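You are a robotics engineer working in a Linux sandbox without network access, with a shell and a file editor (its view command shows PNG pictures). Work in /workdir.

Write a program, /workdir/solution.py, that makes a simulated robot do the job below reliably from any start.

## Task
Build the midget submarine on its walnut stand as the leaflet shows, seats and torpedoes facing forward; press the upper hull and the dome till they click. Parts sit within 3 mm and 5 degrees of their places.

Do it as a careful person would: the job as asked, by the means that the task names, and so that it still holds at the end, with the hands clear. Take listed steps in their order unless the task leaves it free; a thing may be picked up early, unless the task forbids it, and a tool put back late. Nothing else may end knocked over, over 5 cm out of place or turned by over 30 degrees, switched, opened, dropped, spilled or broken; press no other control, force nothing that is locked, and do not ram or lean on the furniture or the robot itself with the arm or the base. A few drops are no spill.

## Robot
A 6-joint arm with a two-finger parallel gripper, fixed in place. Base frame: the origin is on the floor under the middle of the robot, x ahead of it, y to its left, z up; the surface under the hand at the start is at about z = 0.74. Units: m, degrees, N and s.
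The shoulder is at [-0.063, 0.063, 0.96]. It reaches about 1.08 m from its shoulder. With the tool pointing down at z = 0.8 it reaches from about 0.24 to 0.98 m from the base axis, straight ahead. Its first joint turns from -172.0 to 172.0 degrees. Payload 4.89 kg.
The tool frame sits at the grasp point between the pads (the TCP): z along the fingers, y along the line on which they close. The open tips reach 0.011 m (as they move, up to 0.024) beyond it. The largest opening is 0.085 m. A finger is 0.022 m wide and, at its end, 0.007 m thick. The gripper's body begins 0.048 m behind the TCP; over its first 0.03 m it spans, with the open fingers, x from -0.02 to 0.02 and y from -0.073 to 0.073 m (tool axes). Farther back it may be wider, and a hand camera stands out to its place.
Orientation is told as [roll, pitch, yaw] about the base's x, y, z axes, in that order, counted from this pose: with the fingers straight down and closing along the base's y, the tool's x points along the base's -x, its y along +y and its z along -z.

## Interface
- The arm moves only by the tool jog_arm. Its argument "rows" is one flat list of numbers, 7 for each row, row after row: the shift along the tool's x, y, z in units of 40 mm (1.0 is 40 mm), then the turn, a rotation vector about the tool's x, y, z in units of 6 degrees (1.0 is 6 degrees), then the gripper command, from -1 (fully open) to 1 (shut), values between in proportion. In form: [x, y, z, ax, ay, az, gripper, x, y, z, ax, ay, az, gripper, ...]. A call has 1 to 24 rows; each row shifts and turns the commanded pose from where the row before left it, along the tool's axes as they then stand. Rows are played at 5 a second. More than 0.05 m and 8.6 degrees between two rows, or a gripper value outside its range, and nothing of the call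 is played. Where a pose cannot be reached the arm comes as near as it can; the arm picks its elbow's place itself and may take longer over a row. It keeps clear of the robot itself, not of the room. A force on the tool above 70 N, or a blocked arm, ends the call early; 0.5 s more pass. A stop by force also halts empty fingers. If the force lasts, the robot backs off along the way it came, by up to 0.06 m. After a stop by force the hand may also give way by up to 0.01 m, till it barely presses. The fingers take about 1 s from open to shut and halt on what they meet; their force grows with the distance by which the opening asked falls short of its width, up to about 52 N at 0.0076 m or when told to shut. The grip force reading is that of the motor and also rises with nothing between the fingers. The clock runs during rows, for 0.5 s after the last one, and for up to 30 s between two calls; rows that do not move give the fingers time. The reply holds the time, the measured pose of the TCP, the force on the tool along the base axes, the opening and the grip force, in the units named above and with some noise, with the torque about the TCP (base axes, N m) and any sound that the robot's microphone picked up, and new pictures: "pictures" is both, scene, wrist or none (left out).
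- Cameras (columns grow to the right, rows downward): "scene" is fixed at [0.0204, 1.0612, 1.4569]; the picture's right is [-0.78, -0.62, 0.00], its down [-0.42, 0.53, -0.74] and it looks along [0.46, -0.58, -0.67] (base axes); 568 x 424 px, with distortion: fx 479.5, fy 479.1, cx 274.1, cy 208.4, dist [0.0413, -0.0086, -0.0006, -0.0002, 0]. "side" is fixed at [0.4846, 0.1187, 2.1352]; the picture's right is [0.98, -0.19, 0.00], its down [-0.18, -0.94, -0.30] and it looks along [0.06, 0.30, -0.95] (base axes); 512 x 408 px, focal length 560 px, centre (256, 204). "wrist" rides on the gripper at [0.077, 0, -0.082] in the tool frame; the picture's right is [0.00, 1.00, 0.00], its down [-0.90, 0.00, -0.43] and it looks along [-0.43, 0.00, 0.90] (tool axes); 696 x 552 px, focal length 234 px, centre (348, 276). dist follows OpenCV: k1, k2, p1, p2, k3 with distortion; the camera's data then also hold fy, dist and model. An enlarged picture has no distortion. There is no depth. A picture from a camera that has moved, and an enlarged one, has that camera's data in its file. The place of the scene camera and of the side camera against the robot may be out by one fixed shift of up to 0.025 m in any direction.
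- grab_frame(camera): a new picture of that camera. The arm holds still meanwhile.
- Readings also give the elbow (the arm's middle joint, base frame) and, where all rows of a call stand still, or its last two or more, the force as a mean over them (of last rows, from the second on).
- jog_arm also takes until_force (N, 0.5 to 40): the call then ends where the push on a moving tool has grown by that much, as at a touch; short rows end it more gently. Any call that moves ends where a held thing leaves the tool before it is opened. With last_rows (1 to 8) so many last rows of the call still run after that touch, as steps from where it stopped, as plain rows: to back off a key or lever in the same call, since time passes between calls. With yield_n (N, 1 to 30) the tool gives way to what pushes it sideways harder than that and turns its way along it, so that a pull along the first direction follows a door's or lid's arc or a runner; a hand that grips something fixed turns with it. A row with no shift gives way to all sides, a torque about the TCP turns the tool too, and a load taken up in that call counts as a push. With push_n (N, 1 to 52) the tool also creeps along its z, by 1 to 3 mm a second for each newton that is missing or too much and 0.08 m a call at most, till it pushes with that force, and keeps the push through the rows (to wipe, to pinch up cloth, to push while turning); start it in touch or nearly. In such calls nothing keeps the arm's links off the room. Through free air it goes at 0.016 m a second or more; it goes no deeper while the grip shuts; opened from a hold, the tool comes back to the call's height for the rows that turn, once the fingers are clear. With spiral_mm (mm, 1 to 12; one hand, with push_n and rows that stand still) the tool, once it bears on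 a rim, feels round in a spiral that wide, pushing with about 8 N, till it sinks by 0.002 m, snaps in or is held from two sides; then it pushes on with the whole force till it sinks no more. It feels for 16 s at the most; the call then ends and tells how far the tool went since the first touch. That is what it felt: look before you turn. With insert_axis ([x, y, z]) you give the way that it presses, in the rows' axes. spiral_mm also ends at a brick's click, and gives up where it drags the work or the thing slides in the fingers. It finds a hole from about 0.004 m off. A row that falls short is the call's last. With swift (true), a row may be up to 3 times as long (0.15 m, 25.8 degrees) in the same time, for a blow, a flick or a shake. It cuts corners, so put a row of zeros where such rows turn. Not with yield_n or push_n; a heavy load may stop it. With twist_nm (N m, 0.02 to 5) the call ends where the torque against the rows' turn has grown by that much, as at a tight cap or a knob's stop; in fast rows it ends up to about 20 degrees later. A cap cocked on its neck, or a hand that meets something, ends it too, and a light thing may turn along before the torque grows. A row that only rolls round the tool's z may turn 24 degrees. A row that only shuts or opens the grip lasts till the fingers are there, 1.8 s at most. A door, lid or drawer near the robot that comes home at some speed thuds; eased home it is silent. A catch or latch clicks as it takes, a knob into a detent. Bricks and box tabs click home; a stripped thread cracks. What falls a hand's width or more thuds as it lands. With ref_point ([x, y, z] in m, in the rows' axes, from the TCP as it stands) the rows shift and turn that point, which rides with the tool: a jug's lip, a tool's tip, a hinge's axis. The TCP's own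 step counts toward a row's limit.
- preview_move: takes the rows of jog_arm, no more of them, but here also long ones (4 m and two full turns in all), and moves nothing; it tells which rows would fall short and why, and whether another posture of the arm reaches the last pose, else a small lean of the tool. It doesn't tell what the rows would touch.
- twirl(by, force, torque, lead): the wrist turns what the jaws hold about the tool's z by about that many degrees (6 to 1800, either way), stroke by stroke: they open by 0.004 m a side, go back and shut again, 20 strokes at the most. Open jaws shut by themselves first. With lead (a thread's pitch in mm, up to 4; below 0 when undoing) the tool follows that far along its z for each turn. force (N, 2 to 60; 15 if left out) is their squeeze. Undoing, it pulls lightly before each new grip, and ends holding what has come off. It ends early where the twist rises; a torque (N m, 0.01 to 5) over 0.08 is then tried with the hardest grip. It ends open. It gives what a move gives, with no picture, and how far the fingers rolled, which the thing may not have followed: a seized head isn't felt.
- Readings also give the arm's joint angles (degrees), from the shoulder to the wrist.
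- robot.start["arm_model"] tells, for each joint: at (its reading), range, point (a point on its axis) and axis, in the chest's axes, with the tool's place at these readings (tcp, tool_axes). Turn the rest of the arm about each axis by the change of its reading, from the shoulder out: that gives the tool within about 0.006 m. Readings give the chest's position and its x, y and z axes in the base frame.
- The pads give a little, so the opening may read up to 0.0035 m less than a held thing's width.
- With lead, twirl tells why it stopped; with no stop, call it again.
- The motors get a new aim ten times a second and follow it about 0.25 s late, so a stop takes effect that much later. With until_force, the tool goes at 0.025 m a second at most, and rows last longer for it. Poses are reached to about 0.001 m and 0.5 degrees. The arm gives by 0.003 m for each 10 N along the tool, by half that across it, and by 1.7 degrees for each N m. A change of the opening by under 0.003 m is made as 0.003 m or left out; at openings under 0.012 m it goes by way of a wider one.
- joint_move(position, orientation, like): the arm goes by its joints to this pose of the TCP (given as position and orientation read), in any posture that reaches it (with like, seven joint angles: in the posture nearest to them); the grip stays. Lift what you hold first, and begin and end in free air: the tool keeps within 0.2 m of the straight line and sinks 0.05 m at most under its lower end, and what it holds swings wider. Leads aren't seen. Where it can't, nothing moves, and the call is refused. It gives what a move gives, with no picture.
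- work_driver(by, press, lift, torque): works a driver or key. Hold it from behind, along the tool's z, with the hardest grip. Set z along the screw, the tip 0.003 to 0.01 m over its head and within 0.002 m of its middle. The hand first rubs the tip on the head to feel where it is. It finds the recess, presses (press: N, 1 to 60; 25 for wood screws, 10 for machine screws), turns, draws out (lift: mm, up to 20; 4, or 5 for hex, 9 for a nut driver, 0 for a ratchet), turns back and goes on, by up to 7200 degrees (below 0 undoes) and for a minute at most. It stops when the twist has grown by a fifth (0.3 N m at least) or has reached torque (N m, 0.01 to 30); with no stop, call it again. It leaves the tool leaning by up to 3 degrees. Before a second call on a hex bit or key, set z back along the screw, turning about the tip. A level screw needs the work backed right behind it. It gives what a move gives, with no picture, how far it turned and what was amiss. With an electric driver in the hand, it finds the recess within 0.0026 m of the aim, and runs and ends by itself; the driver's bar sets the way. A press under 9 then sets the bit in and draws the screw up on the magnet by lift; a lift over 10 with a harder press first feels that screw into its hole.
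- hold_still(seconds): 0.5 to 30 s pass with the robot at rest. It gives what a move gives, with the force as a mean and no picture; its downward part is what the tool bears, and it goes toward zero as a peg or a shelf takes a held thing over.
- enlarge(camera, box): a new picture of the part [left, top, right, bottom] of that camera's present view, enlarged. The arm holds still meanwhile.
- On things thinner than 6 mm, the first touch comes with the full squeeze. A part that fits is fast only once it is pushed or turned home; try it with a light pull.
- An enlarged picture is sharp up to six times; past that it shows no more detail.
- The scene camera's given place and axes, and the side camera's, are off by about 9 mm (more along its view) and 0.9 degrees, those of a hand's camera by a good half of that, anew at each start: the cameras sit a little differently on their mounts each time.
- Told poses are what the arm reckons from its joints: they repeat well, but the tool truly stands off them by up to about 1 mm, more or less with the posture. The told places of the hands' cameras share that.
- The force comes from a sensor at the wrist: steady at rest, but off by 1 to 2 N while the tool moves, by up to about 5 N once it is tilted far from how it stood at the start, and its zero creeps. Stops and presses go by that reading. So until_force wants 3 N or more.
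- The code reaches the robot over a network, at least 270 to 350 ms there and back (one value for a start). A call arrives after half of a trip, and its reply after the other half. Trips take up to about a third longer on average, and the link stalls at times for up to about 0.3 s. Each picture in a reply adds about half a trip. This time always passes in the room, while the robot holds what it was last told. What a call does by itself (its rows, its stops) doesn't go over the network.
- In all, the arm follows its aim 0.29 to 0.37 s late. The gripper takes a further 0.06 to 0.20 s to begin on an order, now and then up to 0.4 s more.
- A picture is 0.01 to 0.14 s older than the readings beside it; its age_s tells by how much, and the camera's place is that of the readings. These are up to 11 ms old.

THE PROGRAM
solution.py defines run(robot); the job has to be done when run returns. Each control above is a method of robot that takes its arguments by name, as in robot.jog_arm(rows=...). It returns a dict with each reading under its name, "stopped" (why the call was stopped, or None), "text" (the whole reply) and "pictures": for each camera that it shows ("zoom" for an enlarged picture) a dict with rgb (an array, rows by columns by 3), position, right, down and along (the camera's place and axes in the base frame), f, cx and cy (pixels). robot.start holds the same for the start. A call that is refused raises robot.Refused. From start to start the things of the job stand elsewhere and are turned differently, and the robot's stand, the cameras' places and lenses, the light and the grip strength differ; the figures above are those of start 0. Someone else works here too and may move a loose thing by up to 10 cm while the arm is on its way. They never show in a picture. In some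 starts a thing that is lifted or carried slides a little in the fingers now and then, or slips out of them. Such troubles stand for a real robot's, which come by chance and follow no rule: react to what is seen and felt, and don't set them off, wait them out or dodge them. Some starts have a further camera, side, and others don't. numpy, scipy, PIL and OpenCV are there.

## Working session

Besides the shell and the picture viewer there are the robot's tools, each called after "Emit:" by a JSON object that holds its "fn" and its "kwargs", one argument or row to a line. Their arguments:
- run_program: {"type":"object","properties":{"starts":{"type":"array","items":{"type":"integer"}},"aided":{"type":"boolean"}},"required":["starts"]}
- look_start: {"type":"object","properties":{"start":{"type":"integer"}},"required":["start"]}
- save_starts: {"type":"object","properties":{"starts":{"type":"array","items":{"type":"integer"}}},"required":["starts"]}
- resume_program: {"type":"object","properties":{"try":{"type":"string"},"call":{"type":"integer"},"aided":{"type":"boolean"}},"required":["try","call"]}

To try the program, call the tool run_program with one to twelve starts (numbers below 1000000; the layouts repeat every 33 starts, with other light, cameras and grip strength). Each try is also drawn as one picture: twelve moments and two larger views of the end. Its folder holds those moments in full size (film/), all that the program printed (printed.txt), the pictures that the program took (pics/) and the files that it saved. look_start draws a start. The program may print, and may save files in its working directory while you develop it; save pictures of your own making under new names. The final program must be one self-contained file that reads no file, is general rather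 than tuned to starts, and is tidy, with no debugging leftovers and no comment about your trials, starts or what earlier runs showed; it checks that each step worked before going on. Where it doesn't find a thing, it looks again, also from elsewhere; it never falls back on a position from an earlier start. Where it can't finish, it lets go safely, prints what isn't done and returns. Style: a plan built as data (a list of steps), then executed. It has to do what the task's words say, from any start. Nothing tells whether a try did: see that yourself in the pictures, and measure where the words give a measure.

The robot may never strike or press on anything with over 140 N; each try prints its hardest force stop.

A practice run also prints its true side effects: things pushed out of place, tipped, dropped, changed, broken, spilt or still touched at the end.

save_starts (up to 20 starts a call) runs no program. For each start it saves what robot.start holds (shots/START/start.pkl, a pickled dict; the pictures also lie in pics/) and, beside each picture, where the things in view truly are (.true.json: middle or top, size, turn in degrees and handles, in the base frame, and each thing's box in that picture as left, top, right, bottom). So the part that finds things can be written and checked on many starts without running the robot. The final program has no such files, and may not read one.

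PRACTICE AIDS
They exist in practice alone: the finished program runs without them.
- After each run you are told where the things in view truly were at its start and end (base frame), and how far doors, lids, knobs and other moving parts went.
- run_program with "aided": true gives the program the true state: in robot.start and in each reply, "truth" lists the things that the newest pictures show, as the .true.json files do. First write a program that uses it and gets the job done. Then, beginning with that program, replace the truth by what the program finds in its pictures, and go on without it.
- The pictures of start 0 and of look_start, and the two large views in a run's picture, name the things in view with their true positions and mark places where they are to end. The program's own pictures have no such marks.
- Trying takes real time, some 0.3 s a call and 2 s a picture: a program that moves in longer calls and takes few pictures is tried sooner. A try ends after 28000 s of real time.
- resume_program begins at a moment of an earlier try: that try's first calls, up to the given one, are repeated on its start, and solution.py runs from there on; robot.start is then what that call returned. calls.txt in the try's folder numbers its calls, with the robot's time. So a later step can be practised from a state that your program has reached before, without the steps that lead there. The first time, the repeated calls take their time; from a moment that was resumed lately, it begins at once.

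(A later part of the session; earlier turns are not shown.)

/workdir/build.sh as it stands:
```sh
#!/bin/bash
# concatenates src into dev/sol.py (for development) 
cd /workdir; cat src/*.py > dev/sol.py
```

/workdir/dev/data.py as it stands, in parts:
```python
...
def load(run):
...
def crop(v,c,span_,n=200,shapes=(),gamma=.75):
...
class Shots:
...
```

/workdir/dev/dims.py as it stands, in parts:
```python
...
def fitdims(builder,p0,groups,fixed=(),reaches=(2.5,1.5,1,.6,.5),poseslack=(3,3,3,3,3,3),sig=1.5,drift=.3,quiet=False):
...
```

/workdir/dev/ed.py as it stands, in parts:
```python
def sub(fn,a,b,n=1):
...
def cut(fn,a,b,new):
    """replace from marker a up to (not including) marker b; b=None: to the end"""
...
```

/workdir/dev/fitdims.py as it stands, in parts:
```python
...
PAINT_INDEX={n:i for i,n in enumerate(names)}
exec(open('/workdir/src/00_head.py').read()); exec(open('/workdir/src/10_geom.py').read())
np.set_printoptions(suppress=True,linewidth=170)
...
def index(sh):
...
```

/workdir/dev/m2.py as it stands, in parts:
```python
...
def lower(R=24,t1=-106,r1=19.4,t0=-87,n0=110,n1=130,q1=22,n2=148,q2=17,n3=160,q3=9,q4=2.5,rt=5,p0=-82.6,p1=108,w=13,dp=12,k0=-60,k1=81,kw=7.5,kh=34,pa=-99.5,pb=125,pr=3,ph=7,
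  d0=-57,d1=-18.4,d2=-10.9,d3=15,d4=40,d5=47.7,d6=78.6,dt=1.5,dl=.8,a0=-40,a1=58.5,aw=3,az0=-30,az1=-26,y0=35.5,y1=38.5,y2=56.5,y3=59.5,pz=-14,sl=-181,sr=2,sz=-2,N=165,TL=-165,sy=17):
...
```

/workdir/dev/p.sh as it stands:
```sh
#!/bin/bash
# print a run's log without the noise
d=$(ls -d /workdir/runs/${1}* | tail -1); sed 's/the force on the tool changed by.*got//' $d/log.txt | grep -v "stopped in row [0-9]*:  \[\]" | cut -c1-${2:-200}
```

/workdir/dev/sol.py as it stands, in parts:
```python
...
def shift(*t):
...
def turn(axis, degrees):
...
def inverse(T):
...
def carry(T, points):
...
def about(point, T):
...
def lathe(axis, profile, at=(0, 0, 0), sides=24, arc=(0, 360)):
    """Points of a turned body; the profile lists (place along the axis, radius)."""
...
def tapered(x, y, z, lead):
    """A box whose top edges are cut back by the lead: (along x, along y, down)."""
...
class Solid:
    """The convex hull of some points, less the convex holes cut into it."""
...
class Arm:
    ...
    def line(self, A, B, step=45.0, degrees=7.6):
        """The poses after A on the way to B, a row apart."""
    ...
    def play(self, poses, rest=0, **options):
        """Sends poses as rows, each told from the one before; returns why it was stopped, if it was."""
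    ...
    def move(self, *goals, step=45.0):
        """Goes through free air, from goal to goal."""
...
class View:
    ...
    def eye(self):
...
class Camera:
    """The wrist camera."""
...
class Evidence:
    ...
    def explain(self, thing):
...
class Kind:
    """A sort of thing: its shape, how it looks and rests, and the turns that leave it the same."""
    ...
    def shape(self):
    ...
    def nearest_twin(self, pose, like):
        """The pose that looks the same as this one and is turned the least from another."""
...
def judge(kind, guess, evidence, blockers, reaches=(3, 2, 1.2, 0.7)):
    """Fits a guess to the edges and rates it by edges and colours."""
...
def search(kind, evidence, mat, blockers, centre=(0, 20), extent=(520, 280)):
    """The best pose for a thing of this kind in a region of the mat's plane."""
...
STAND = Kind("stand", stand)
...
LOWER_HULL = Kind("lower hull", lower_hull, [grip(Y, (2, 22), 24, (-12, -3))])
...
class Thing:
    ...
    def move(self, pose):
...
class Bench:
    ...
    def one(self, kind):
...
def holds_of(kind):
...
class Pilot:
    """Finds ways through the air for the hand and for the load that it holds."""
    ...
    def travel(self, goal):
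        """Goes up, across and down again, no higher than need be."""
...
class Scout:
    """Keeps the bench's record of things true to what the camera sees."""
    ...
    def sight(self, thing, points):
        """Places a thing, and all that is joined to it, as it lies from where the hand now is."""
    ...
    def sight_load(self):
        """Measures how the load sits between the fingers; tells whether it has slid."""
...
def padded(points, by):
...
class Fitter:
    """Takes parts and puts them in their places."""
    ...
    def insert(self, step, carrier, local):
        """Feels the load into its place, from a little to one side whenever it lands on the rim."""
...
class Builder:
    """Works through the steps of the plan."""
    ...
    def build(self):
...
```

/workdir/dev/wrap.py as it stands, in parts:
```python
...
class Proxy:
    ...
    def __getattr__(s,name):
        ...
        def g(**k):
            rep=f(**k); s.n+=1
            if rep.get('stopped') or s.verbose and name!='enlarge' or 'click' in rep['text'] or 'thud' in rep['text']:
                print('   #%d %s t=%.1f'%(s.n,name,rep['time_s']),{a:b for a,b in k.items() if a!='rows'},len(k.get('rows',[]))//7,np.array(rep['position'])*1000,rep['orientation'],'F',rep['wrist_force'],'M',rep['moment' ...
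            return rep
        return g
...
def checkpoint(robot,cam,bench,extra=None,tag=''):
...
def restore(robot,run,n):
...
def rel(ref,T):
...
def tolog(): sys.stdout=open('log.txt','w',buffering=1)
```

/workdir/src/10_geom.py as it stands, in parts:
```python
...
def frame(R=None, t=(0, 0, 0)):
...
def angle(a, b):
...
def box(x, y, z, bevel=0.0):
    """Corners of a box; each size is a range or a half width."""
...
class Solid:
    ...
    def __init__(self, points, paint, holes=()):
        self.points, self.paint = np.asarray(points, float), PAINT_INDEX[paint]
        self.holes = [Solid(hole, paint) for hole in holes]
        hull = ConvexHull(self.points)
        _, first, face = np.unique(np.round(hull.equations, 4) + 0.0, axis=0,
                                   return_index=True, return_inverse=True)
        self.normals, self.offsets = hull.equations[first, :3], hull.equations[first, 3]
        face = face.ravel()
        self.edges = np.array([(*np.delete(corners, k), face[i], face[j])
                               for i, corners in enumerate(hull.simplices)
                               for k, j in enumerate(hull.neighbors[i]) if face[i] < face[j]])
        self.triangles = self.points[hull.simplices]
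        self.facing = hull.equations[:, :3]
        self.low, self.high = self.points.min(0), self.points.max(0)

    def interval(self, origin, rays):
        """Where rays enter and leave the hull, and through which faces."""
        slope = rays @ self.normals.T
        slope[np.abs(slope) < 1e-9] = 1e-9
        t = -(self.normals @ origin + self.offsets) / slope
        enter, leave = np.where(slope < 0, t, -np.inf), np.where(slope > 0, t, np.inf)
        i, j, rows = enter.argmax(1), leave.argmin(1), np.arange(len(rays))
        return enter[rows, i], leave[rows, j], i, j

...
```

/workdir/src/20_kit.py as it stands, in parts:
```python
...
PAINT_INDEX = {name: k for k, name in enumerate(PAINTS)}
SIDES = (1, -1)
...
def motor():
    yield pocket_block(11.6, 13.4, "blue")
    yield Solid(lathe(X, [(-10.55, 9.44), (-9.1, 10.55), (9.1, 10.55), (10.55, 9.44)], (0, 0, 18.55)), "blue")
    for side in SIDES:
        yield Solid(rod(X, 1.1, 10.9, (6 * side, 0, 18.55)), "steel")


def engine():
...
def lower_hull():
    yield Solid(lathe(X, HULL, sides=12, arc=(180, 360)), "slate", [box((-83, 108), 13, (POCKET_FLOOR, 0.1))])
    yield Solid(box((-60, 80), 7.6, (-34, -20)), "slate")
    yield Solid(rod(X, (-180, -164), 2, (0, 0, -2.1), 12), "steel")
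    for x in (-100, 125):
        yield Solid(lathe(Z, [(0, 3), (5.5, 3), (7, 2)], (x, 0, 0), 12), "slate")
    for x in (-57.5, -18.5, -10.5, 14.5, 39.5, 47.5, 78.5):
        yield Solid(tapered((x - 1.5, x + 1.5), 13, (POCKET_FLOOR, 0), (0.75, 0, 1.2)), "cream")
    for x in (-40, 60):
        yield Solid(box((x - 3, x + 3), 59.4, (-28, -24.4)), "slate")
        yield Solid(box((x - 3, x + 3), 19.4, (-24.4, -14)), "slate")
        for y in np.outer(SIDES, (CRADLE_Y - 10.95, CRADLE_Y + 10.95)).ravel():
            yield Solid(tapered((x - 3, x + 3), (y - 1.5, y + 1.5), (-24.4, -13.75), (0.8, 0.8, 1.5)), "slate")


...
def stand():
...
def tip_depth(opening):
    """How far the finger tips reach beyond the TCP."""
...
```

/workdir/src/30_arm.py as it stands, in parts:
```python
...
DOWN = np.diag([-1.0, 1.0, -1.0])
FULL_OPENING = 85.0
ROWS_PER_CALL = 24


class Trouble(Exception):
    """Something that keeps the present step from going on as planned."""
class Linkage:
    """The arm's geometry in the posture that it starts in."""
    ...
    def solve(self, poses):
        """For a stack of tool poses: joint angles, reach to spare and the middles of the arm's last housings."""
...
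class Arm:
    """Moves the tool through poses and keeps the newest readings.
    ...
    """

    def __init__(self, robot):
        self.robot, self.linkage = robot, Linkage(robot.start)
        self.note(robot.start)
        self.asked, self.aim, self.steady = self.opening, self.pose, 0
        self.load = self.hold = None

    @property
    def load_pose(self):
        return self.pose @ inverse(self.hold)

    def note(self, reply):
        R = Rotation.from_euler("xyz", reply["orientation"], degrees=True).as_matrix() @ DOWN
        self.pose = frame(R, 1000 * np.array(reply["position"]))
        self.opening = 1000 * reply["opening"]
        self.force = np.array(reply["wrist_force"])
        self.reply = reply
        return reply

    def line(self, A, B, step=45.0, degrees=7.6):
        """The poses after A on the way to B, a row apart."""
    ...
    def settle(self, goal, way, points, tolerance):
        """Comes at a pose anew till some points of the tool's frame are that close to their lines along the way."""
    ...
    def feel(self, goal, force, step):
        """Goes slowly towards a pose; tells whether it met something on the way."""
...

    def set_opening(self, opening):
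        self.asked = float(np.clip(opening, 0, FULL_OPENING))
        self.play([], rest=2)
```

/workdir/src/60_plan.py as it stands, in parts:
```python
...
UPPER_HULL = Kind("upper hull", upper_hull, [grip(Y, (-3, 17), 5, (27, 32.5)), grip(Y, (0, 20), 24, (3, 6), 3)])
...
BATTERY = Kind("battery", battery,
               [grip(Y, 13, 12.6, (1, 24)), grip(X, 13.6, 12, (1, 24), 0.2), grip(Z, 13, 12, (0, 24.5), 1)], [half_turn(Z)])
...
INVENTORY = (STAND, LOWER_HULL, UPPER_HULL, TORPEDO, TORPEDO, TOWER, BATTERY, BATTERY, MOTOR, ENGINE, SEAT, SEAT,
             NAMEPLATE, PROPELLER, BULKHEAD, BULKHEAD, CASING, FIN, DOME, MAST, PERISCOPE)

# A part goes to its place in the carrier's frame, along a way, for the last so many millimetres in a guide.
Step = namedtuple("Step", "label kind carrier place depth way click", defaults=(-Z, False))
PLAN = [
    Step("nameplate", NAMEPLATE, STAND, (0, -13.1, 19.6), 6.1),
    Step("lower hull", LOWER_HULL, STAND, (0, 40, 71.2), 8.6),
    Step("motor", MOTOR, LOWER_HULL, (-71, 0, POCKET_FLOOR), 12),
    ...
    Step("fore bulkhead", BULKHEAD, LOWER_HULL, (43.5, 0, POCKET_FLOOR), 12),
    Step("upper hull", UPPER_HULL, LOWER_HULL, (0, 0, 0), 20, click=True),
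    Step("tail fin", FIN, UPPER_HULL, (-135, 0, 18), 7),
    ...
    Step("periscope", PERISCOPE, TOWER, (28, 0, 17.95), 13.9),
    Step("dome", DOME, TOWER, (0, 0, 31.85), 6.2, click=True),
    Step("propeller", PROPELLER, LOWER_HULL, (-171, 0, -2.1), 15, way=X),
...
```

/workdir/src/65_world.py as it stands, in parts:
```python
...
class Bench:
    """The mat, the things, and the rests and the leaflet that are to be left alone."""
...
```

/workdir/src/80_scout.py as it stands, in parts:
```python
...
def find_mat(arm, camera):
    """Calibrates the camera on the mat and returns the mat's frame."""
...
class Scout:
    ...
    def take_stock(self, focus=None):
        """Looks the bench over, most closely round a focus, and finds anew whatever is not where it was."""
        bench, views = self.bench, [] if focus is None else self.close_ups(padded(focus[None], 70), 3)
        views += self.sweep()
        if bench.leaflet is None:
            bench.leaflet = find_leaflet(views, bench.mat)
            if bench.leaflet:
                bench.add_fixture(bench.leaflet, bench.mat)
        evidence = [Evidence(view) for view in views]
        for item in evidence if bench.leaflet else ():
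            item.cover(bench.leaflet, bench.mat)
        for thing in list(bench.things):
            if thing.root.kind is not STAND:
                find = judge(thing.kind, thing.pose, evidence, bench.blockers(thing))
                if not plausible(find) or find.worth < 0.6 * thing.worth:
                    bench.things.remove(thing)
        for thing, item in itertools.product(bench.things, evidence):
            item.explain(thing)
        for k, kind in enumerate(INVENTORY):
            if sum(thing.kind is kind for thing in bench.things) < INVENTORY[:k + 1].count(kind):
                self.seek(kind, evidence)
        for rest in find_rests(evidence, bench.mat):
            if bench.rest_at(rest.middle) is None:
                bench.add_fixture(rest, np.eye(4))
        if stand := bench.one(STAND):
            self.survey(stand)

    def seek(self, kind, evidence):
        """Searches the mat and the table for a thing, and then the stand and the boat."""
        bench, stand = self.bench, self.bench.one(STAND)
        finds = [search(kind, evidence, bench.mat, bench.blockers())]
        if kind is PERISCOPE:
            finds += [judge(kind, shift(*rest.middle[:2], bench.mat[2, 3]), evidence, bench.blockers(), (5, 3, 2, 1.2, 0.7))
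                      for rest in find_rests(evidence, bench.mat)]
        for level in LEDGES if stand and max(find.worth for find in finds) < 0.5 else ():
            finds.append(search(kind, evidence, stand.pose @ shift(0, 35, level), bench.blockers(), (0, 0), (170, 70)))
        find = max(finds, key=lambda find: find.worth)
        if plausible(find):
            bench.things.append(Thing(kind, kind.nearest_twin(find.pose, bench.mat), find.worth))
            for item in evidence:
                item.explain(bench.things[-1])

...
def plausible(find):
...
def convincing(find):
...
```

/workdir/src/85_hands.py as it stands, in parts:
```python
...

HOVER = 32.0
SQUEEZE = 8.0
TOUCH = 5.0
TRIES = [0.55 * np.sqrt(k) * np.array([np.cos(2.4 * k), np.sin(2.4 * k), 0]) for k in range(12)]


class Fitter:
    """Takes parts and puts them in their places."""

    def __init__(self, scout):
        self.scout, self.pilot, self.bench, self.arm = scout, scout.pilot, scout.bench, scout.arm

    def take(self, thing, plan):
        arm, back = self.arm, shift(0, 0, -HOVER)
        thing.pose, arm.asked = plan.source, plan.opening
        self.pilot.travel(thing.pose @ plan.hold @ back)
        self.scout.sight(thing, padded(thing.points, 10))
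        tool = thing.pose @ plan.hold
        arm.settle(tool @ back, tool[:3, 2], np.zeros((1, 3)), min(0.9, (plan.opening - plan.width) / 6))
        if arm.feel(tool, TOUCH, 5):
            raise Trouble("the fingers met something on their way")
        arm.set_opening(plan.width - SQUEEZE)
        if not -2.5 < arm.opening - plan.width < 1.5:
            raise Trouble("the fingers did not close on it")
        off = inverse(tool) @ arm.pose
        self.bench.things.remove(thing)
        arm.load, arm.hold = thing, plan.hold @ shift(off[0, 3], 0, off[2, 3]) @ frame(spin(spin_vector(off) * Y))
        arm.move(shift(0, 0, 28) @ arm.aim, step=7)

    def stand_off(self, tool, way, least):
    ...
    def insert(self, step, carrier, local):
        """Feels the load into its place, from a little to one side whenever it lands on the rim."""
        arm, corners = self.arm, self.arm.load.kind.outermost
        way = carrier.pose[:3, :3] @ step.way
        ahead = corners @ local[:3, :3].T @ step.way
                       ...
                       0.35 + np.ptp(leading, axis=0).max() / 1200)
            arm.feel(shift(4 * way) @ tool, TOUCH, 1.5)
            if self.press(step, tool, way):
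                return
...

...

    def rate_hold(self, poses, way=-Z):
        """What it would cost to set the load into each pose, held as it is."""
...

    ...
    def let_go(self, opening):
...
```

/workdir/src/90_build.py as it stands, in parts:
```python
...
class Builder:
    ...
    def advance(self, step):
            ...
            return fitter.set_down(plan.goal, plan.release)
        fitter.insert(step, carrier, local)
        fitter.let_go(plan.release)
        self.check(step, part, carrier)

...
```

View /tmp/a.png

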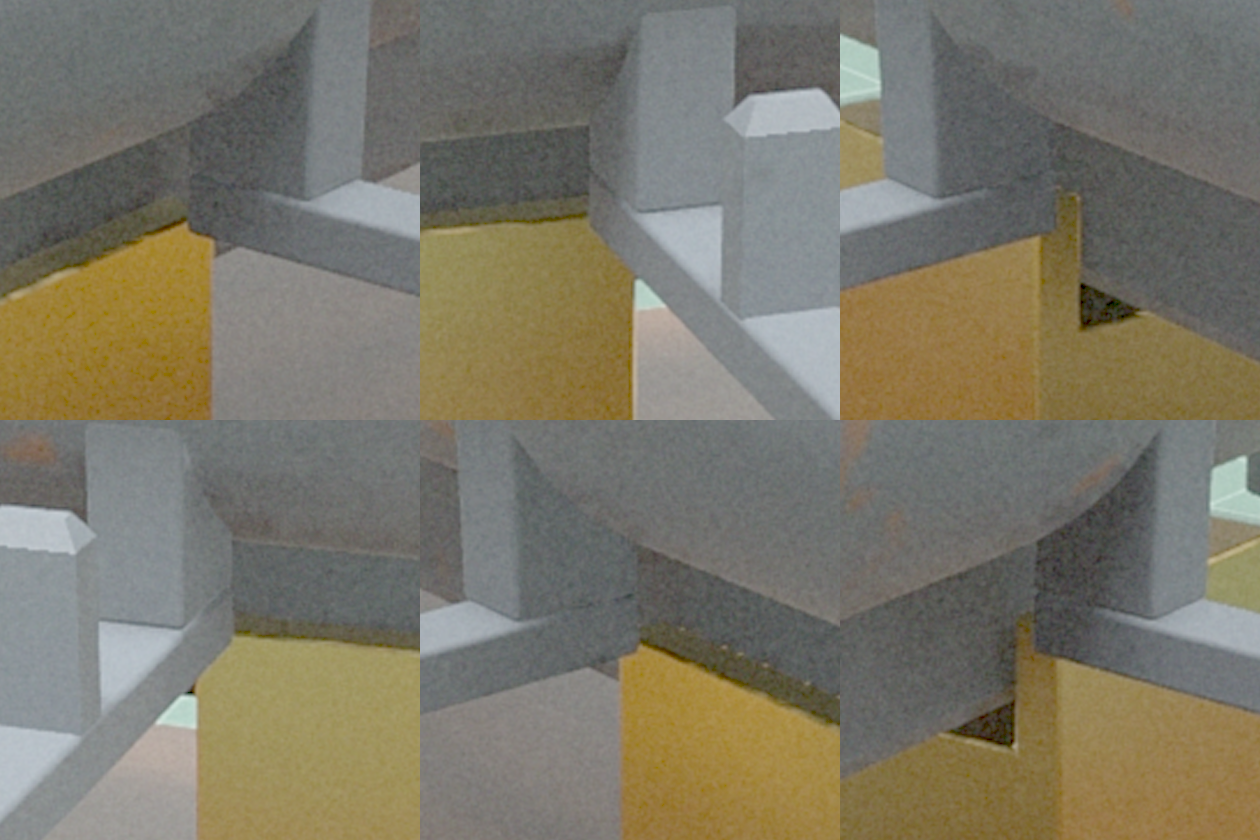

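```bash
cd /workdir && cat > dev/m3.py <<'E'
from dims import *
S=Shots('023')
ck=pickle.load(open('/workdir/runs/023_start9/ck178.pkl','rb'))
P={n:p for n,p,_,_ in ck['bench']['things']}
views=[S[n] for n in (168,170,172,174,176,178)]
ref=P['stand']
def both(hw,pw,top,floor,x0,x1,kw,kz,yi,yo,zb,zt,ax,dx,dy,dz,roll,pitch,yaw,px0,px1,ye):
    for pillar in ((px0,x0),(x1,px1)):
        yield Solid(box(pillar,(40-hw,40+hw),(18.1,top)),'brass',[box((-60.4,80.4),(40-pw,40+pw),(floor,top+.2))])
    T=shift(dx,40+dy,71.2+dz)@turn(X,roll)@turn(Y,pitch)@turn(Z,yaw)
    yield Solid(carry(T,lathe(X,HULL,sides=12,arc=(180,360))),'slate')
    yield Solid(carry(T,box((-60,80),kw,(kz,-20))),'slate')
    for x in (-40,60):
        yield Solid(carry(T,box((x-ax,x+ax),(-ye,-yi),(zb,zt))),'slate')
        yield Solid(carry(T,box((x-ax,x+ax),(-yo,-yi),(zt,-12))),'slate')
        for y in (-CRADLE_Y+10.95,-CRADLE_Y-10.95): yield Solid(carry(T,tapered((x-ax,x+ax),(y-1.5,y+1.5),(zt,-13.75),(.8,.8,1.5))),'slate')
p0=dict(hw=11.9,pw=8.35,top=45.8,floor=37.2,x0=-40.2,x1=60.2,kw=8,kz=-34,yi=12,yo=19.4,zb=-28,zt=-24.4,ax=3,dx=-.3,dy=-1.27,dz=2.32,roll=2.34,pitch=0,yaw=0,px0=-65.9,px1=86,ye=59.4)
p,poses,dr,sh=fitdims(both,p0,[(ref,views,[])],reaches=(1.5,1,.6,.4,.3,.25,.25),drift=.6,poseslack=(.3,.3,.3,.1,.1,.1))
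ims=[]
for k,(n,x) in enumerate(((168,-41),(170,-41),(172,61),(174,61),(176,-39),(178,59))):
    ims.append(crop(S[n],carry(ref,(x,28,44)),50,420,shapes=[(sh,shift(-dr[k])@poses[0])],gamma=.42))
cv2.imwrite('/tmp/a.png',np.vstack([np.hstack(ims[:3]),np.hstack(ims[3:])])[...,::-1])
E
cd dev && python m3.py; sed -n 20,34p ../runs/016_start9/printed.txt | cut -c1-260
```

```text
both hw=11.84(0.18) pw=8.34(1.33) top=45.90(0.21) floor=37.21(1.01) x0=-40.49(0.41) x1=60.01(0.41) kw=7.37(0.77) kz=-33.66(0.46) yi=12.24(0.40) yo=20.71(0.23) zb=-27.81(0.14) zt=-24.22(0.14) ax=3.07(0.11) dx=-0.51(0.37) dy=-1.22(0.21) dz=2.30(0.16) roll=2.25(0.13) pitch=-0.07(0.09) yaw=-0.09(0.12) px0=-66.06(0.42) px1=85.85(0.40) ye=59.25(0.30) sup 0.88 drift rms [0.1  0.08 0.13]
   #209 jog_arm t=380.1 {'until_force': 6} 16 [627.2 528.1 839. ] [0.7, 0.3, 135.2] F [0.2, -0.2, -1.2] M [-0.03, 0.02, 0.02] op 0.0477 43.1 | stopped in row 11: the force on the tool changed by as much as was asked; the commanded pose now lies on the row's li
  in (-1, 0) t[-0.37 -0.4   7.11] r[0.12 0.21 0.17] [ 0.2 -0.2 -1.2]
   #213 jog_arm t=388.1 {'until_force': 6} 16 [628.  528.4 839. ] [0.7, 0.3, 135.1] F [0.5, 0.2, 0.8] M [0.07, 0.13, -0.03] op 0.0477 42.5 | stopped in row 12: the force on the tool changed by as much as was asked; the commanded pose now lies on the row's line
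  in (0, 1) t[-0.02  0.4   7.11] r[0.12 0.21 0.07] [0.5 0.2 0.8]
   #216 jog_arm t=394.5 {'until_force': 6} 16 [628.  526.6 837.4] [0.4, 0.4, 135.0] F [2.6, 0.4, -1.0] M [-0.08, -0.1, 0.1] op 0.0477 42.6 | stopped in row 13: the force on the tool changed by as much as was asked; the commanded pose now lies on the row's line
  in (0, -1) t[ 1.25 -0.78  5.46] r[ 0.42  0.11 -0.03] [ 2.6  0.4 -1. ]
   #220 jog_arm t=402.4 {'until_force': 6} 16 [629.9 527.5 839.3] [0.7, 1.1, 135.2] F [-0.6, 0.3, 0.5] M [-0.1, -0.08, 0.01] op 0.0477 42.7 | stopped in row 11: the force on the tool changed by as much as was asked; the commanded pose now lies on the row's lin
  in (2, 1.5) t[2.1  1.09 7.24] r[ 0.12 -0.59  0.16] [-0.6  0.3  0.5]
   #221 jog_arm t=417.1 {'push_n': 12, 'spiral_mm': 4} 3 [619.3 524.6 830.2] [1.3, 0.8, 130.9] F [0.0, -1.2, 5.2] M [-0.18, -0.08, -0.01] op 0.0477 42.4 | None []
time_s: 417.1
position: [0.6193, 0.5246, 0.8302]
orientation: [1.3, 0.8, 130.9]
wrist_force: [0.0, -1.2, 5.2]
mean force: [-0.51, 0.38, 6.15]
moment: [-0.18, -0.08, -0.01]
```

View /tmp/a.png

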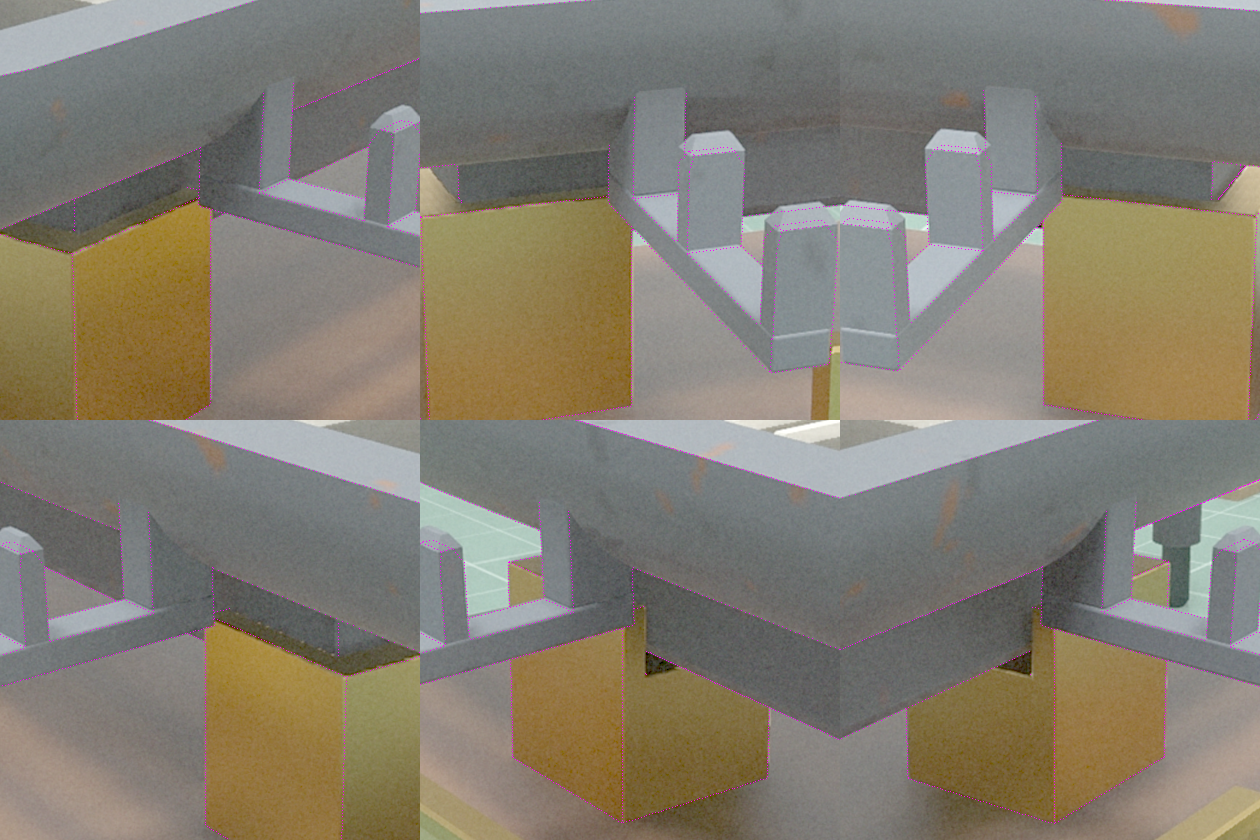

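```bash
cd /workdir && cat > solution.py <<'E'
import sys; sys.path.insert(0,'/workdir/dev')
from wrap import *
RUN,CALL='021_start9',94
class Done(Exception): pass
class F(Fitter):
    def press(s,step,tool,way):
        arm=s.arm; goal=tool@inverse(arm.hold); where=lambda:rel(goal,arm.load_pose)
        left=lambda:(tool[:3,3]-arm.pose[:3,3])@way
        print('  in',where())
        if not Fitter.press(s,step,tool,way): return False
        pivot=carry(goal,(10,0,-25.5)); arm.move(shift(-way*16)@tool,step=3); f0=arm.force; m0=np.array(arm.reply['moment']); F=lambda:(goal[:3,:3].T@(arm.force-f0)).round(1)
        def go(tag,y,z,deg):
            P=shift(goal[:3,1]*y-way*z)@about(pivot,turn(goal[:3,0],deg))@tool
            arm.aim=s.cmd; arm.play(arm.line(s.cmd,P,.7,.5),2); s.cmd=P
            print('   %-6s y%5.1f z%5.1f r%4.1f'%(tag,y,z,deg),where(),F(),(goal[:3,:3].T@(np.array(arm.reply['moment'])-m0)).round(2))
        s.cmd=arm.aim
        for side,deg,lat,zz in ((1,2,3,0),(-1,2,3,0),(1,1.5,3,-1.5),(-1,3,4,0.5)):
            print('trial',side,deg)
            go('in',0,5,0); go('aside',-side*1,5,side*deg); go('touch',-side*1,1.3,side*deg)
            for y in (1,2,lat): go('slide',side*y,1.3,side*deg)
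            go('push',side*lat,zz,side*deg)
            for d in np.arange(deg-.75,-1.6,-.75):
                if left()<1.2: break
                go('level',side*lat,zz,side*d)
            if left()<1.5: go('home',0,-2,0)
            go('up',0,5,0); go('up',0,16,0)
            s.scout.sight_load(); s.scout.sight(s.bench.one(STAND),padded(carry(goal,LOWER_HULL.outermost),25))
            goal=s.bench.one(STAND).pose@shift(step.place); tool=goal@arm.hold; pivot=carry(goal,(10,0,-25.5))
        raise Done
def run(robot):
    tolog(); done=None
    robot,arm,cam,bench,done=restore(robot,RUN,CALL); scout=Scout(cam,Pilot(arm,bench)); scout.n_stock=1
    b=Builder(scout); b.fitter=F(scout); b.surveyed=bool(RUN); b.done={k:bench.things[i] for k,i in (done or {}).items()}
    sol.TRIES_PER_STEP=4
    try: b.build()
    except Done: pass
    except Exception: traceback.print_exc(file=sys.stdout)
E
./build.sh
```

```text
(no output)
```

Emit:
{"fn": "resume_program", "kwargs": {
  "try": "021_start9",
  "call": 94
}}

```text
start 9: the program ran to its end; ended at 474 s after 171 calls; force stops 0; side effects: none; picture: runs/024_start9/film.png
truly, at the start (base frame, m): lower hull middle [0.376, 0.564, 0.77], turned -45.0 degrees; blue electric motor middle [0.4, 0.676, 0.764], turned -134.0 degrees; green diesel engine middle [0.479, 0.726, 0.764], turned 146.0 degrees; cream bulkhead middle [0.518, 0.793, 0.766], turned -45.0 degrees; crew seat middle [0.5, 0.678, 0.764], turned 112.0 degrees; red battery bank middle [0.449, 0.62, 0.762], turned 144.0 degrees; cream bulkhead middle [0.468, 0.843, 0.766], turned -45.0 degrees; crew seat middle [0.458, 0.783, 0.764], turned -176.0 degrees; red battery bank middle [0.371, 0.795, 0.762], turned 43.0 degrees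; conning tower middle [0.827, 0.239, 0.769], turned -141.0 degrees; silver periscope middle [0.85, 0.355, 0.785], turned -45.0 degrees; black air mast middle [0.791, 0.436, 0.772], turned 35.0 degrees; bow casing middle [0.696, 0.346, 0.756], turned -47.0 degrees; tail fin middle [0.752, 0.293, 0.767], turned 44.0 degrees; ring propeller middle [0.613, 0.421, 0.764], turned 41.0 degrees; red-nosed torpedo middle [0.619, 0.692, 0.765], turned -45.0 degrees
truly, at the end (base frame, m): lower hull middle [0.405, 0.521, 0.784], turned 120.0 degrees; blue electric motor middle [0.4, 0.676, 0.764], turned -134.0 degrees; green diesel engine middle [0.479, 0.726, 0.764], turned 146.0 degrees; cream bulkhead middle [0.518, 0.793, 0.766], turned -45.0 degrees; crew seat middle [0.5, 0.678, 0.764], turned 112.0 degrees; red battery bank middle [0.449, 0.62, 0.762], turned 144.0 degrees; cream bulkhead middle [0.468, 0.843, 0.766], turned -45.0 degrees; crew seat middle [0.458, 0.783, 0.764], turned -176.0 degrees; red battery bank middle [0.371, 0.796, 0.762], turned 43.0 degrees; conning tower middle [0.827, 0.239, 0.769], turned -141.0 degrees; silver periscope middle [0.85, 0.355, 0.785], turned -45.0 degrees; black air mast middle [0.791, 0.436, 0.772], turned 35.0 degrees; bow casing middle [0.696, 0.347, 0.756], turned -47.0 degrees; tail fin middle [0.752, 0.294, 0.767], turned 44.0 degrees; ring propeller middle [0.613, 0.421, 0.764], turned 41.0 degrees; red-nosed torpedo middle [0.619, 0.692, 0.765], turned -45.0 degrees
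```

```bash
cd /workdir; dev/p.sh 024 170
```

```text
    measure lower hull #98: t[ 0.    0.01 -0.  ] r[-0.   -0.01 -0.01] sup 0.72 len 2521
    sight lower hull #100: t[ 0.5  -0.03  0.04] r[ 0.   -0.   -0.16] sup 0.68 len 2236
    load #105  t[-0.27  0.06  0.  ] r[-0.01 -0.03  0.11] 0.63/1960 | t[-0.48  0.06  0.26] r[-0.04 -0.04  0.16] 0.64/1932 |
    sight stand #106: t[-0.6  -0.54  0.01] r[-0.    0.   -0.13] sup 0.66 len 360
  in t[0.44 0.42 7.13] r[0.29 0.06 0.09]
  in t[-0.29  0.86  7.35] r[ 0.09 -0.34 -0.11]
  in t[-0.03  0.33  2.55] r[-0.21  0.16  0.2 ]
trial 1 2
   in     y  0.0 z  5.0 r 0.0 t[0.13 0.02 4.43] r[ 0.09  0.06 -0.11] [-0.1  1.  -0.2] [0.08 0.01 0.11]
   aside  y -1.0 z  5.0 r 2.0 t[ 0.6  -1.61  4.28] r[2.29 0.26 0.08] [-0.7  2.5  0.5] [ 0.06 -0.01 -0.01]
   touch  y -1.0 z  1.3 r 2.0 t[ 0.25 -1.51  1.98] r[2.49 0.26 0.07] [0.4 4.  1.7] [ 0.18 -0.03 -0.01]
   slide  y  1.0 z  1.3 r 2.0 t[ 0.05 -1.09  1.96] r[1.99 0.16 0.08] [ 0.  -2.4  2.2] [-0.09 -0.12 -0.03]
   slide  y  2.0 z  1.3 r 2.0 t[ 0.19 -0.82  1.76] r[1.89 0.16 0.08] [ 0.4 -3.4  2.5] [-0.13 -0.12  0.01]
   slide  y  3.0 z  1.3 r 2.0 t[ 0.19 -0.57  1.86] r[1.69 0.16 0.08] [-0.6 -6.6  3.5] [-0.18 -0.08  0.01]
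   push   y  3.0 z  0.0 r 2.0 t[ 0.19 -0.57  1.86] r[1.69 0.16 0.08] [-0.9 -8.6  7.4] [-0.18 -0.06 -0.01]
   level  y  3.0 z  0.0 r 1.2 t[ 0.33 -0.1   2.15] r[0.99 0.16 0.09] [-0.4 -8.2  7.5] [-0.18  0.01  0.02]
   level  y  3.0 z  0.0 r 0.5 t[0.32 0.33 1.85] r[0.09 0.16 0.09] [-0.3 -7.2  5.8] [-0.33  0.04  0.01]
   level  y  3.0 z  0.0 r-0.2 t[0.04 0.99 1.65] r[-0.21  0.16  0.1 ] [ 1.4 -7.1  5.2] [-0.19 -0.05  0.03]
   level  y  3.0 z  0.0 r-1.0 t[-0.03  1.39  1.65] r[-0.71  0.16  0.2 ] [ 1.7 -5.7  3.4] [0.04 0.01 0.03]
   up     y  0.0 z  5.0 r 0.0 t[0.11 0.53 1.95] r[-0.11  0.16 -0.  ] [-0.7  2.5 -6.1] [ 0.05 -0.12 -0.06]
   up     y  0.0 z 16.0 r 0.0 t[-0.04 -0.36 16.07] r[ 0.09 -0.24 -0.01] [ -0.2  -0.1 -12.9] [ 0.11 -0.18 -0.01]
    load #132  t[-0.02  0.02  0.01] r[-0.01 -0.06 -0.  ] 0.64/1949 | t[-0.2   0.02  0.23] r[-0.05 -0.08 -0.01] 0.66/1935 |
    sight stand #133: t[ 0.16 -0.43  0.  ] r[-0.   -0.    0.17] sup 0.21 len 367
lower hull: the stand is not where it was
    load #136 SLID t[0.15 0.27 0.01] r[-0.    0.01  0.01] 0.16/1921 | t[-0.71  0.91  2.2 ] r[-0.08 18.4   0.14] 0.40/1627 |
    seek lower hull 0.72 [-143. -122.   34.] tilt 9
    measure stand #181: t[6.12 2.49 0.47] r[ 0.   -0.    0.13] sup 0.19 len 1516
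lower hull: the stand is not where it should be
    measure stand #223: t[ 5.17  4.02 -0.18] r[-0.    0.    0.11] sup 0.17 len 1492
lower hull: the stand is not where it should be
    measure stand #265: t[7.42 2.21 0.34] r[-0.   -0.    0.19] sup 0.16 len 1549
lower hull: the stand is not where it should be
```

```bash
cd /workdir
cat > /tmp/e.py <<'E'
import sys; sys.path.insert(0,'/workdir/dev')
from ed import *
sub('src/20_kit.py','''        yield Solid(box((x - 3, x + 3), 59.4, (-28, -24.4)), "slate")
        yield Solid(box((x - 3, x + 3), 19.4, (-24.4, -14)), "slate")
''','''        for side in SIDES:
            yield Solid(box((x - 3, x + 3), (12 * side, 59.4 * side), (-27.9, -24.3)), "slate")
            yield Solid(box((x - 3, x + 3), (12 * side, 20.6 * side), (-24.3, -12)), "slate")
''')
sub('src/20_kit.py','box((-60, 80), 7.6, (-34, -20))','box((-60, 80), 7.8, (-33.9, -20))')
sub('src/10_geom.py','''    def interval(self''','''    def moved(self, T):
        return Solid(carry(T, self.points), self.colour, [carry(T, hole.points) for hole in self.holes])

    def interval(self''')
sub('src/10_geom.py','self.points, self.paint = np.asarray(points, float), PAINT_INDEX[paint]','self.points, self.colour, self.paint = np.asarray(points, float), paint, PAINT_INDEX[paint]')
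sub('src/30_arm.py','''        self.reply = reply
        return reply
''','''        self.clicks += "click" in reply.get("text", "")
        self.reply = reply
        return reply
''')
sub('src/30_arm.py','''        self.robot, self.linkage = robot, Linkage(robot.start)
''','''        self.robot, self.linkage, self.clicks = robot, Linkage(robot.start), 0
''')
sub('src/30_arm.py','''    def set_opening(''','''    def press(self, way, force, free, reach):
        """Pushes with up to a force over the free reading and within a reach, till it clicks, and eases off.

        Returns the pose at the hardest push.
        """
        def felt():
            return (free - self.force) @ way

        start, clicks = self.pose, self.clicks
        for _ in range(12):
            if felt() > force - 1.5 or self.clicks > clicks or (self.pose - start)[:3, 3] @ way > reach:
                break
            self.play(self.line(self.aim, shift(way * np.clip(GIVE * (force - felt()), 1.2, 3)) @ self.aim, 1.5), rest=2)
        deepest = self.pose
        for _ in range(6):
            if felt() < 3:
                break
            self.play(self.line(self.aim, shift(-way * max(GIVE * felt(), 1.2)) @ self.aim, 3), rest=2)
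        return deepest

    def set_opening(''')
sub('src/30_arm.py','''ROWS_PER_CALL = 24
''','''ROWS_PER_CALL = 24
GIVE = 0.3  # millimetres by which the arm gives for each newton
''')
cut('src/60_plan.py',"# A part goes to its place",'PLAN = [','''# A part goes to its place in the carrier's frame, along a way, for the last so many millimetres in a guide.
# Some have to be rocked home about a point, and some are pressed at a point till they click.
Step = namedtuple("Step", "label kind carrier place depth way rock click", defaults=(-Z, None, None))
''')
sub('src/60_plan.py','(0, 40, 71.2), 8.6)','(0, 40, 71.2), 8.6, rock=(10, 0, -25.5))')
sub('src/60_plan.py','20, click=True','20, click=(12, 0, 33.8)')
sub('src/60_plan.py','6.2, click=True','6.2, click=(0, 0, 20.85)')
sub('src/65_world.py','''    @property
    def points(self):''','''    @property
    def family(self):
        return [self] + [thing for rider in self.riders for thing in rider.family]

    @property
    def points(self):''')
cut('src/85_hands.py','HOVER = 32','class Fitter','''HOVER = 32.0
SQUEEZE = 8.0
TOUCH = 5.0
PULL = 8.0
TRIES = [0.55 * np.sqrt(k) * np.array([np.cos(2.4 * k), np.sin(2.4 * k), 0]) for k in range(12)]
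# The cradle arms clasp the pillars without any play. So the arms of one side go down beside the pillars
# and bear on them while the others are lowered: (across, up, roll in degrees) from the first touch.
ROCKING = ((-1, 2.4, 2), (-1, -1.3, 2), (3, -1.3, 2), (3, -2.6, 2), (3, -2.6, -1), (0, -2.6, 0))


''')
sub('src/85_hands.py','''        arm.move(shift(0, 0, 28) @ arm.aim, step=7)
''','''        if arm.feel(shift(0, 0, 28) @ arm.aim, PULL, 4):
            self.let_go(plan.opening)
            raise Trouble("it is stuck")
''')
cut('src/85_hands.py','            arm.feel(shift(4 * way) @ tool, TOUCH, 1.5)','    def rate_hold','''            free = arm.force
            arm.feel(shift(4 * way) @ tool, TOUCH, 1.5)
            if self.seat(step, tool, way, free) or arm.feel(back @ tool, PULL, 4):
                return
        raise Trouble("it does not go into its place")

    def seat(self, step, tool, way, free):
        """Pushes the load home if it has entered its guide; tells whether it has."""
        def left(pose):
            return (tool - pose)[:3, 3] @ way

        arm = self.arm
        if left(arm.pose) > step.depth - 2.5:
            return False
        for side in SIDES * 2 if step.rock else ():
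            top = left(arm.pose)
            self.rock(step.rock, side)
            if left(arm.press(way, 12, free, 3)) < max(top - 0.6, 1):
                arm.press(way, 28, free, 3)
                return True
        return left(arm.press(way, 9, free, left(arm.pose) + 1.5)) < (5 if step.click else 2)

    def rock(self, pivot, side):
        arm, poses = self.arm, [self.arm.aim]
        for across, up, roll in ROCKING:
            goal = arm.load_pose @ shift(0, side * across, up) @ about(pivot, turn(X, side * roll)) @ arm.hold
            poses += arm.line(poses[-1], goal, 0.7, 0.5) + [goal]
        arm.play(poses[1:], rest=1)

    def click(self, thing, point):
        """Presses a thing at a point with the shut fingers; tells whether it clicked."""
        arm, clicks, way = self.arm, self.arm.clicks, -thing.pose[:3, 2]
        tools = np.array([thing.pose @ shift(point) @ turn(Z, yaw) @ frame(DOWN) @ shift(0, 0, -tip_depth(0))
                          for yaw in (0, 180)])
        tool = tools[np.abs(arm.linkage.solve(tools)[0] - arm.linkage.solve(arm.pose[None])[0]).max(1).argmin()]
        back = shift(-way * 12)
        self.pilot.travel(shift(-way * 60) @ tool)
        arm.set_opening(0)
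        arm.move(back @ tool)
        arm.settle(back @ tool, way, np.zeros((1, 3)), 0.6)
        free = arm.force
        if arm.feel(shift(way * 8) @ tool, TOUCH, 1.5):
            arm.press(way, 56, free, 8)
        arm.move(shift(-way * 60) @ arm.aim, step=15)
        return arm.clicks > clicks

''')
cut('src/80_scout.py','''        for thing in list(bench.things):
            if thing.root''','''        for k, kind in enumerate(INVENTORY)''','''        stand = bench.one(STAND)
        for thing in [thing for thing in bench.things if thing.root is not stand]:
            find = judge(thing.kind, thing.pose, evidence, bench.blockers(thing))
            if not plausible(find) or find.worth < 0.6 * thing.worth:
                bench.things.remove(thing)
        if stand:
            self.follow(stand, evidence)
        for thing, item in itertools.product(bench.things, evidence):
            item.explain(thing)
''')
sub('src/80_scout.py','''    def seek(self''','''    def follow(self, stand, evidence):
        """Finds the stand with all that is built on it, in case it was moved."""
        bench, parts = self.bench, [(thing.kind.shape, inverse(stand.pose) @ thing.pose) for thing in stand.family]
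        whole = Kind("boat", lambda: [solid.moved(pose) for shape, pose in parts for solid in shape.solids])
        blockers = bench.blockers(*stand.family)
        find = judge(whole, stand.pose, evidence, blockers)
        if not convincing(find):
            find = search(whole, evidence, bench.mat, blockers)
        if not plausible(find):
            raise Trouble("the stand is not in sight")
        stand.move(find.pose)

    def seek(self''')
sub('src/90_build.py','''        fitter.insert(step, carrier, local)
        fitter.let_go(plan.release)
''','''        clicks = self.arm.clicks
        fitter.insert(step, carrier, local)
        fitter.let_go(plan.release)
        if step.click and self.arm.clicks == clicks:
            fitter.click(part, step.click)
''')
sub('dev/wrap.py',"[l for l in rep['text'].split('\\n') if 'sound' in l.lower() or 'hear' in l.lower()])","[l for l in rep['text'].split('\\n') if 'click' in l or 'thud' in l],[k for k in rep if k not in s.start and k not in ('text','stopped','mean force')] if 'click' in rep['text'] else '')")
E
python /tmp/e.py; cat >> dev/wrap.py <<'E'
def verbose():
    """logs takes, seats, presses, results; checkpoints after each step"""
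    take,seat,press,check,rock,play=Fitter.take,Fitter.seat,Arm.press,Builder.check,Fitter.rock,Arm.play
    def take2(s,thing,plan):
        print('TAKE',thing.kind.name,'final %d cost %.1f w %.1f open %d/%d tilt %d>%d'%(plan.final,plan.cost,plan.width,plan.opening,plan.release,angle((plan.source@plan.hold)[:3,2],-Z),angle((plan.goal@plan.hold)[:3,2],-Z)),'tip',carry(plan.hold,(0,0,tip_depth(plan.width))).round(1),'axis',plan.hold[:3,1].round(),'#%d t=%.0f'%(s.arm.robot.n,s.arm.reply['time_s']))
        take(s,thing,plan); print('    held: op %.1f f %s'%(s.arm.opening,s.arm.reply['finger_force']))
    def seat2(s,step,tool,way,free):
        g=tool@inverse(s.arm.hold); s.goal=g; print('  in',rel(g,s.arm.load_pose),'#%d'%s.arm.robot.n); r=seat(s,step,tool,way,free)
        if r: print('  seated',rel(g,s.arm.load_pose))
        return r
    def rock2(s,*a): rock(s,*a); print('  rocked',rel(s.goal,s.arm.load_pose))
    def press2(s,way,force,free,reach):
        out=[]; p0=s.pose
        def play2(*a,**k): r=play(s,*a,**k); out.append('%.1f:%.0f'%((s.pose-p0)[:3,3]@way,(free-s.force)@way)); return r
        s.play=play2
        try: return press(s,way,force,free,reach)
        finally: del s.play; print('  press',force,' '.join(out))
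    def check2(s,step,part,carrier):
        try: check(s,step,part,carrier)
        finally: g=carrier.pose@shift(step.place); print('  RESULT',step.label,rel(g,step.kind.nearest_twin(part.pose,g)))
        checkpoint(s.arm.robot,s.scout.camera,s.bench,{k:s.bench.things.index(t) for k,t in s.done.items()},step.label)
    Fitter.take,Fitter.seat,Arm.press,Builder.check,Fitter.rock=take2,seat2,press2,check2,rock2
E
cat > dev/p.sh <<'E'
#!/bin/bash
# print a run's log without the noise; third argument: further pattern to leave out
d=$(ls -d /workdir/runs/${1}* | tail -1); sed 's/the force on the tool changed by.*got//' $d/log.txt | grep -v "stopped in row [0-9]*:  \[\]" | grep -Ev "${3:-xxxxx}" | sed -E 's/\[ +/[/g; s/ +\]/]/g; s/([0-9.]) +/\1 /g' | cut -c1-${2:-200}
E
cat > solution.py <<'E'
import sys; sys.path.insert(0,'/workdir/dev')
from wrap import *
RUN,CALL=None,94
def run(robot):
    tolog(); verbose(); done=None
    if RUN: robot,arm,cam,bench,done=restore(robot,RUN,CALL); scout=Scout(cam,Pilot(arm,bench)); scout.n_stock=1
    else: robot=Proxy(robot); arm=Arm(robot); cam=Camera(arm); bench=Bench(find_mat(arm,cam)); scout=Scout(cam,Pilot(arm,bench))
    b=Builder(scout); b.surveyed=bool(RUN); b.done={k:bench.things[i] for k,i in (done or {}).items()}
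    sol.TRIES_PER_STEP=4
    try: b.build()
    except Exception: traceback.print_exc(file=sys.stdout)
E
./build.sh; cd dev; python -c "
from data import *
t=time.time(); print(len(LOWER_HULL.shape.solids)); print(len(holds_of(LOWER_HULL).cost),time.time()-t)
parts=[(STAND.shape,np.eye(4)),(LOWER_HULL.shape,shift(0,40,71.2)),(UPPER_HULL.shape,shift(0,40,71.2)),(BATTERY.shape,shift(0,40,60))]
w=Kind('boat', lambda: [solid.moved(pose) for shape, pose in parts for solid in shape.solids]); w.looks; w.footings; print(time.time()-t,len(w.footings))
"
```

```text
28
26 0.621812105178833
0.885439395904541 6
```

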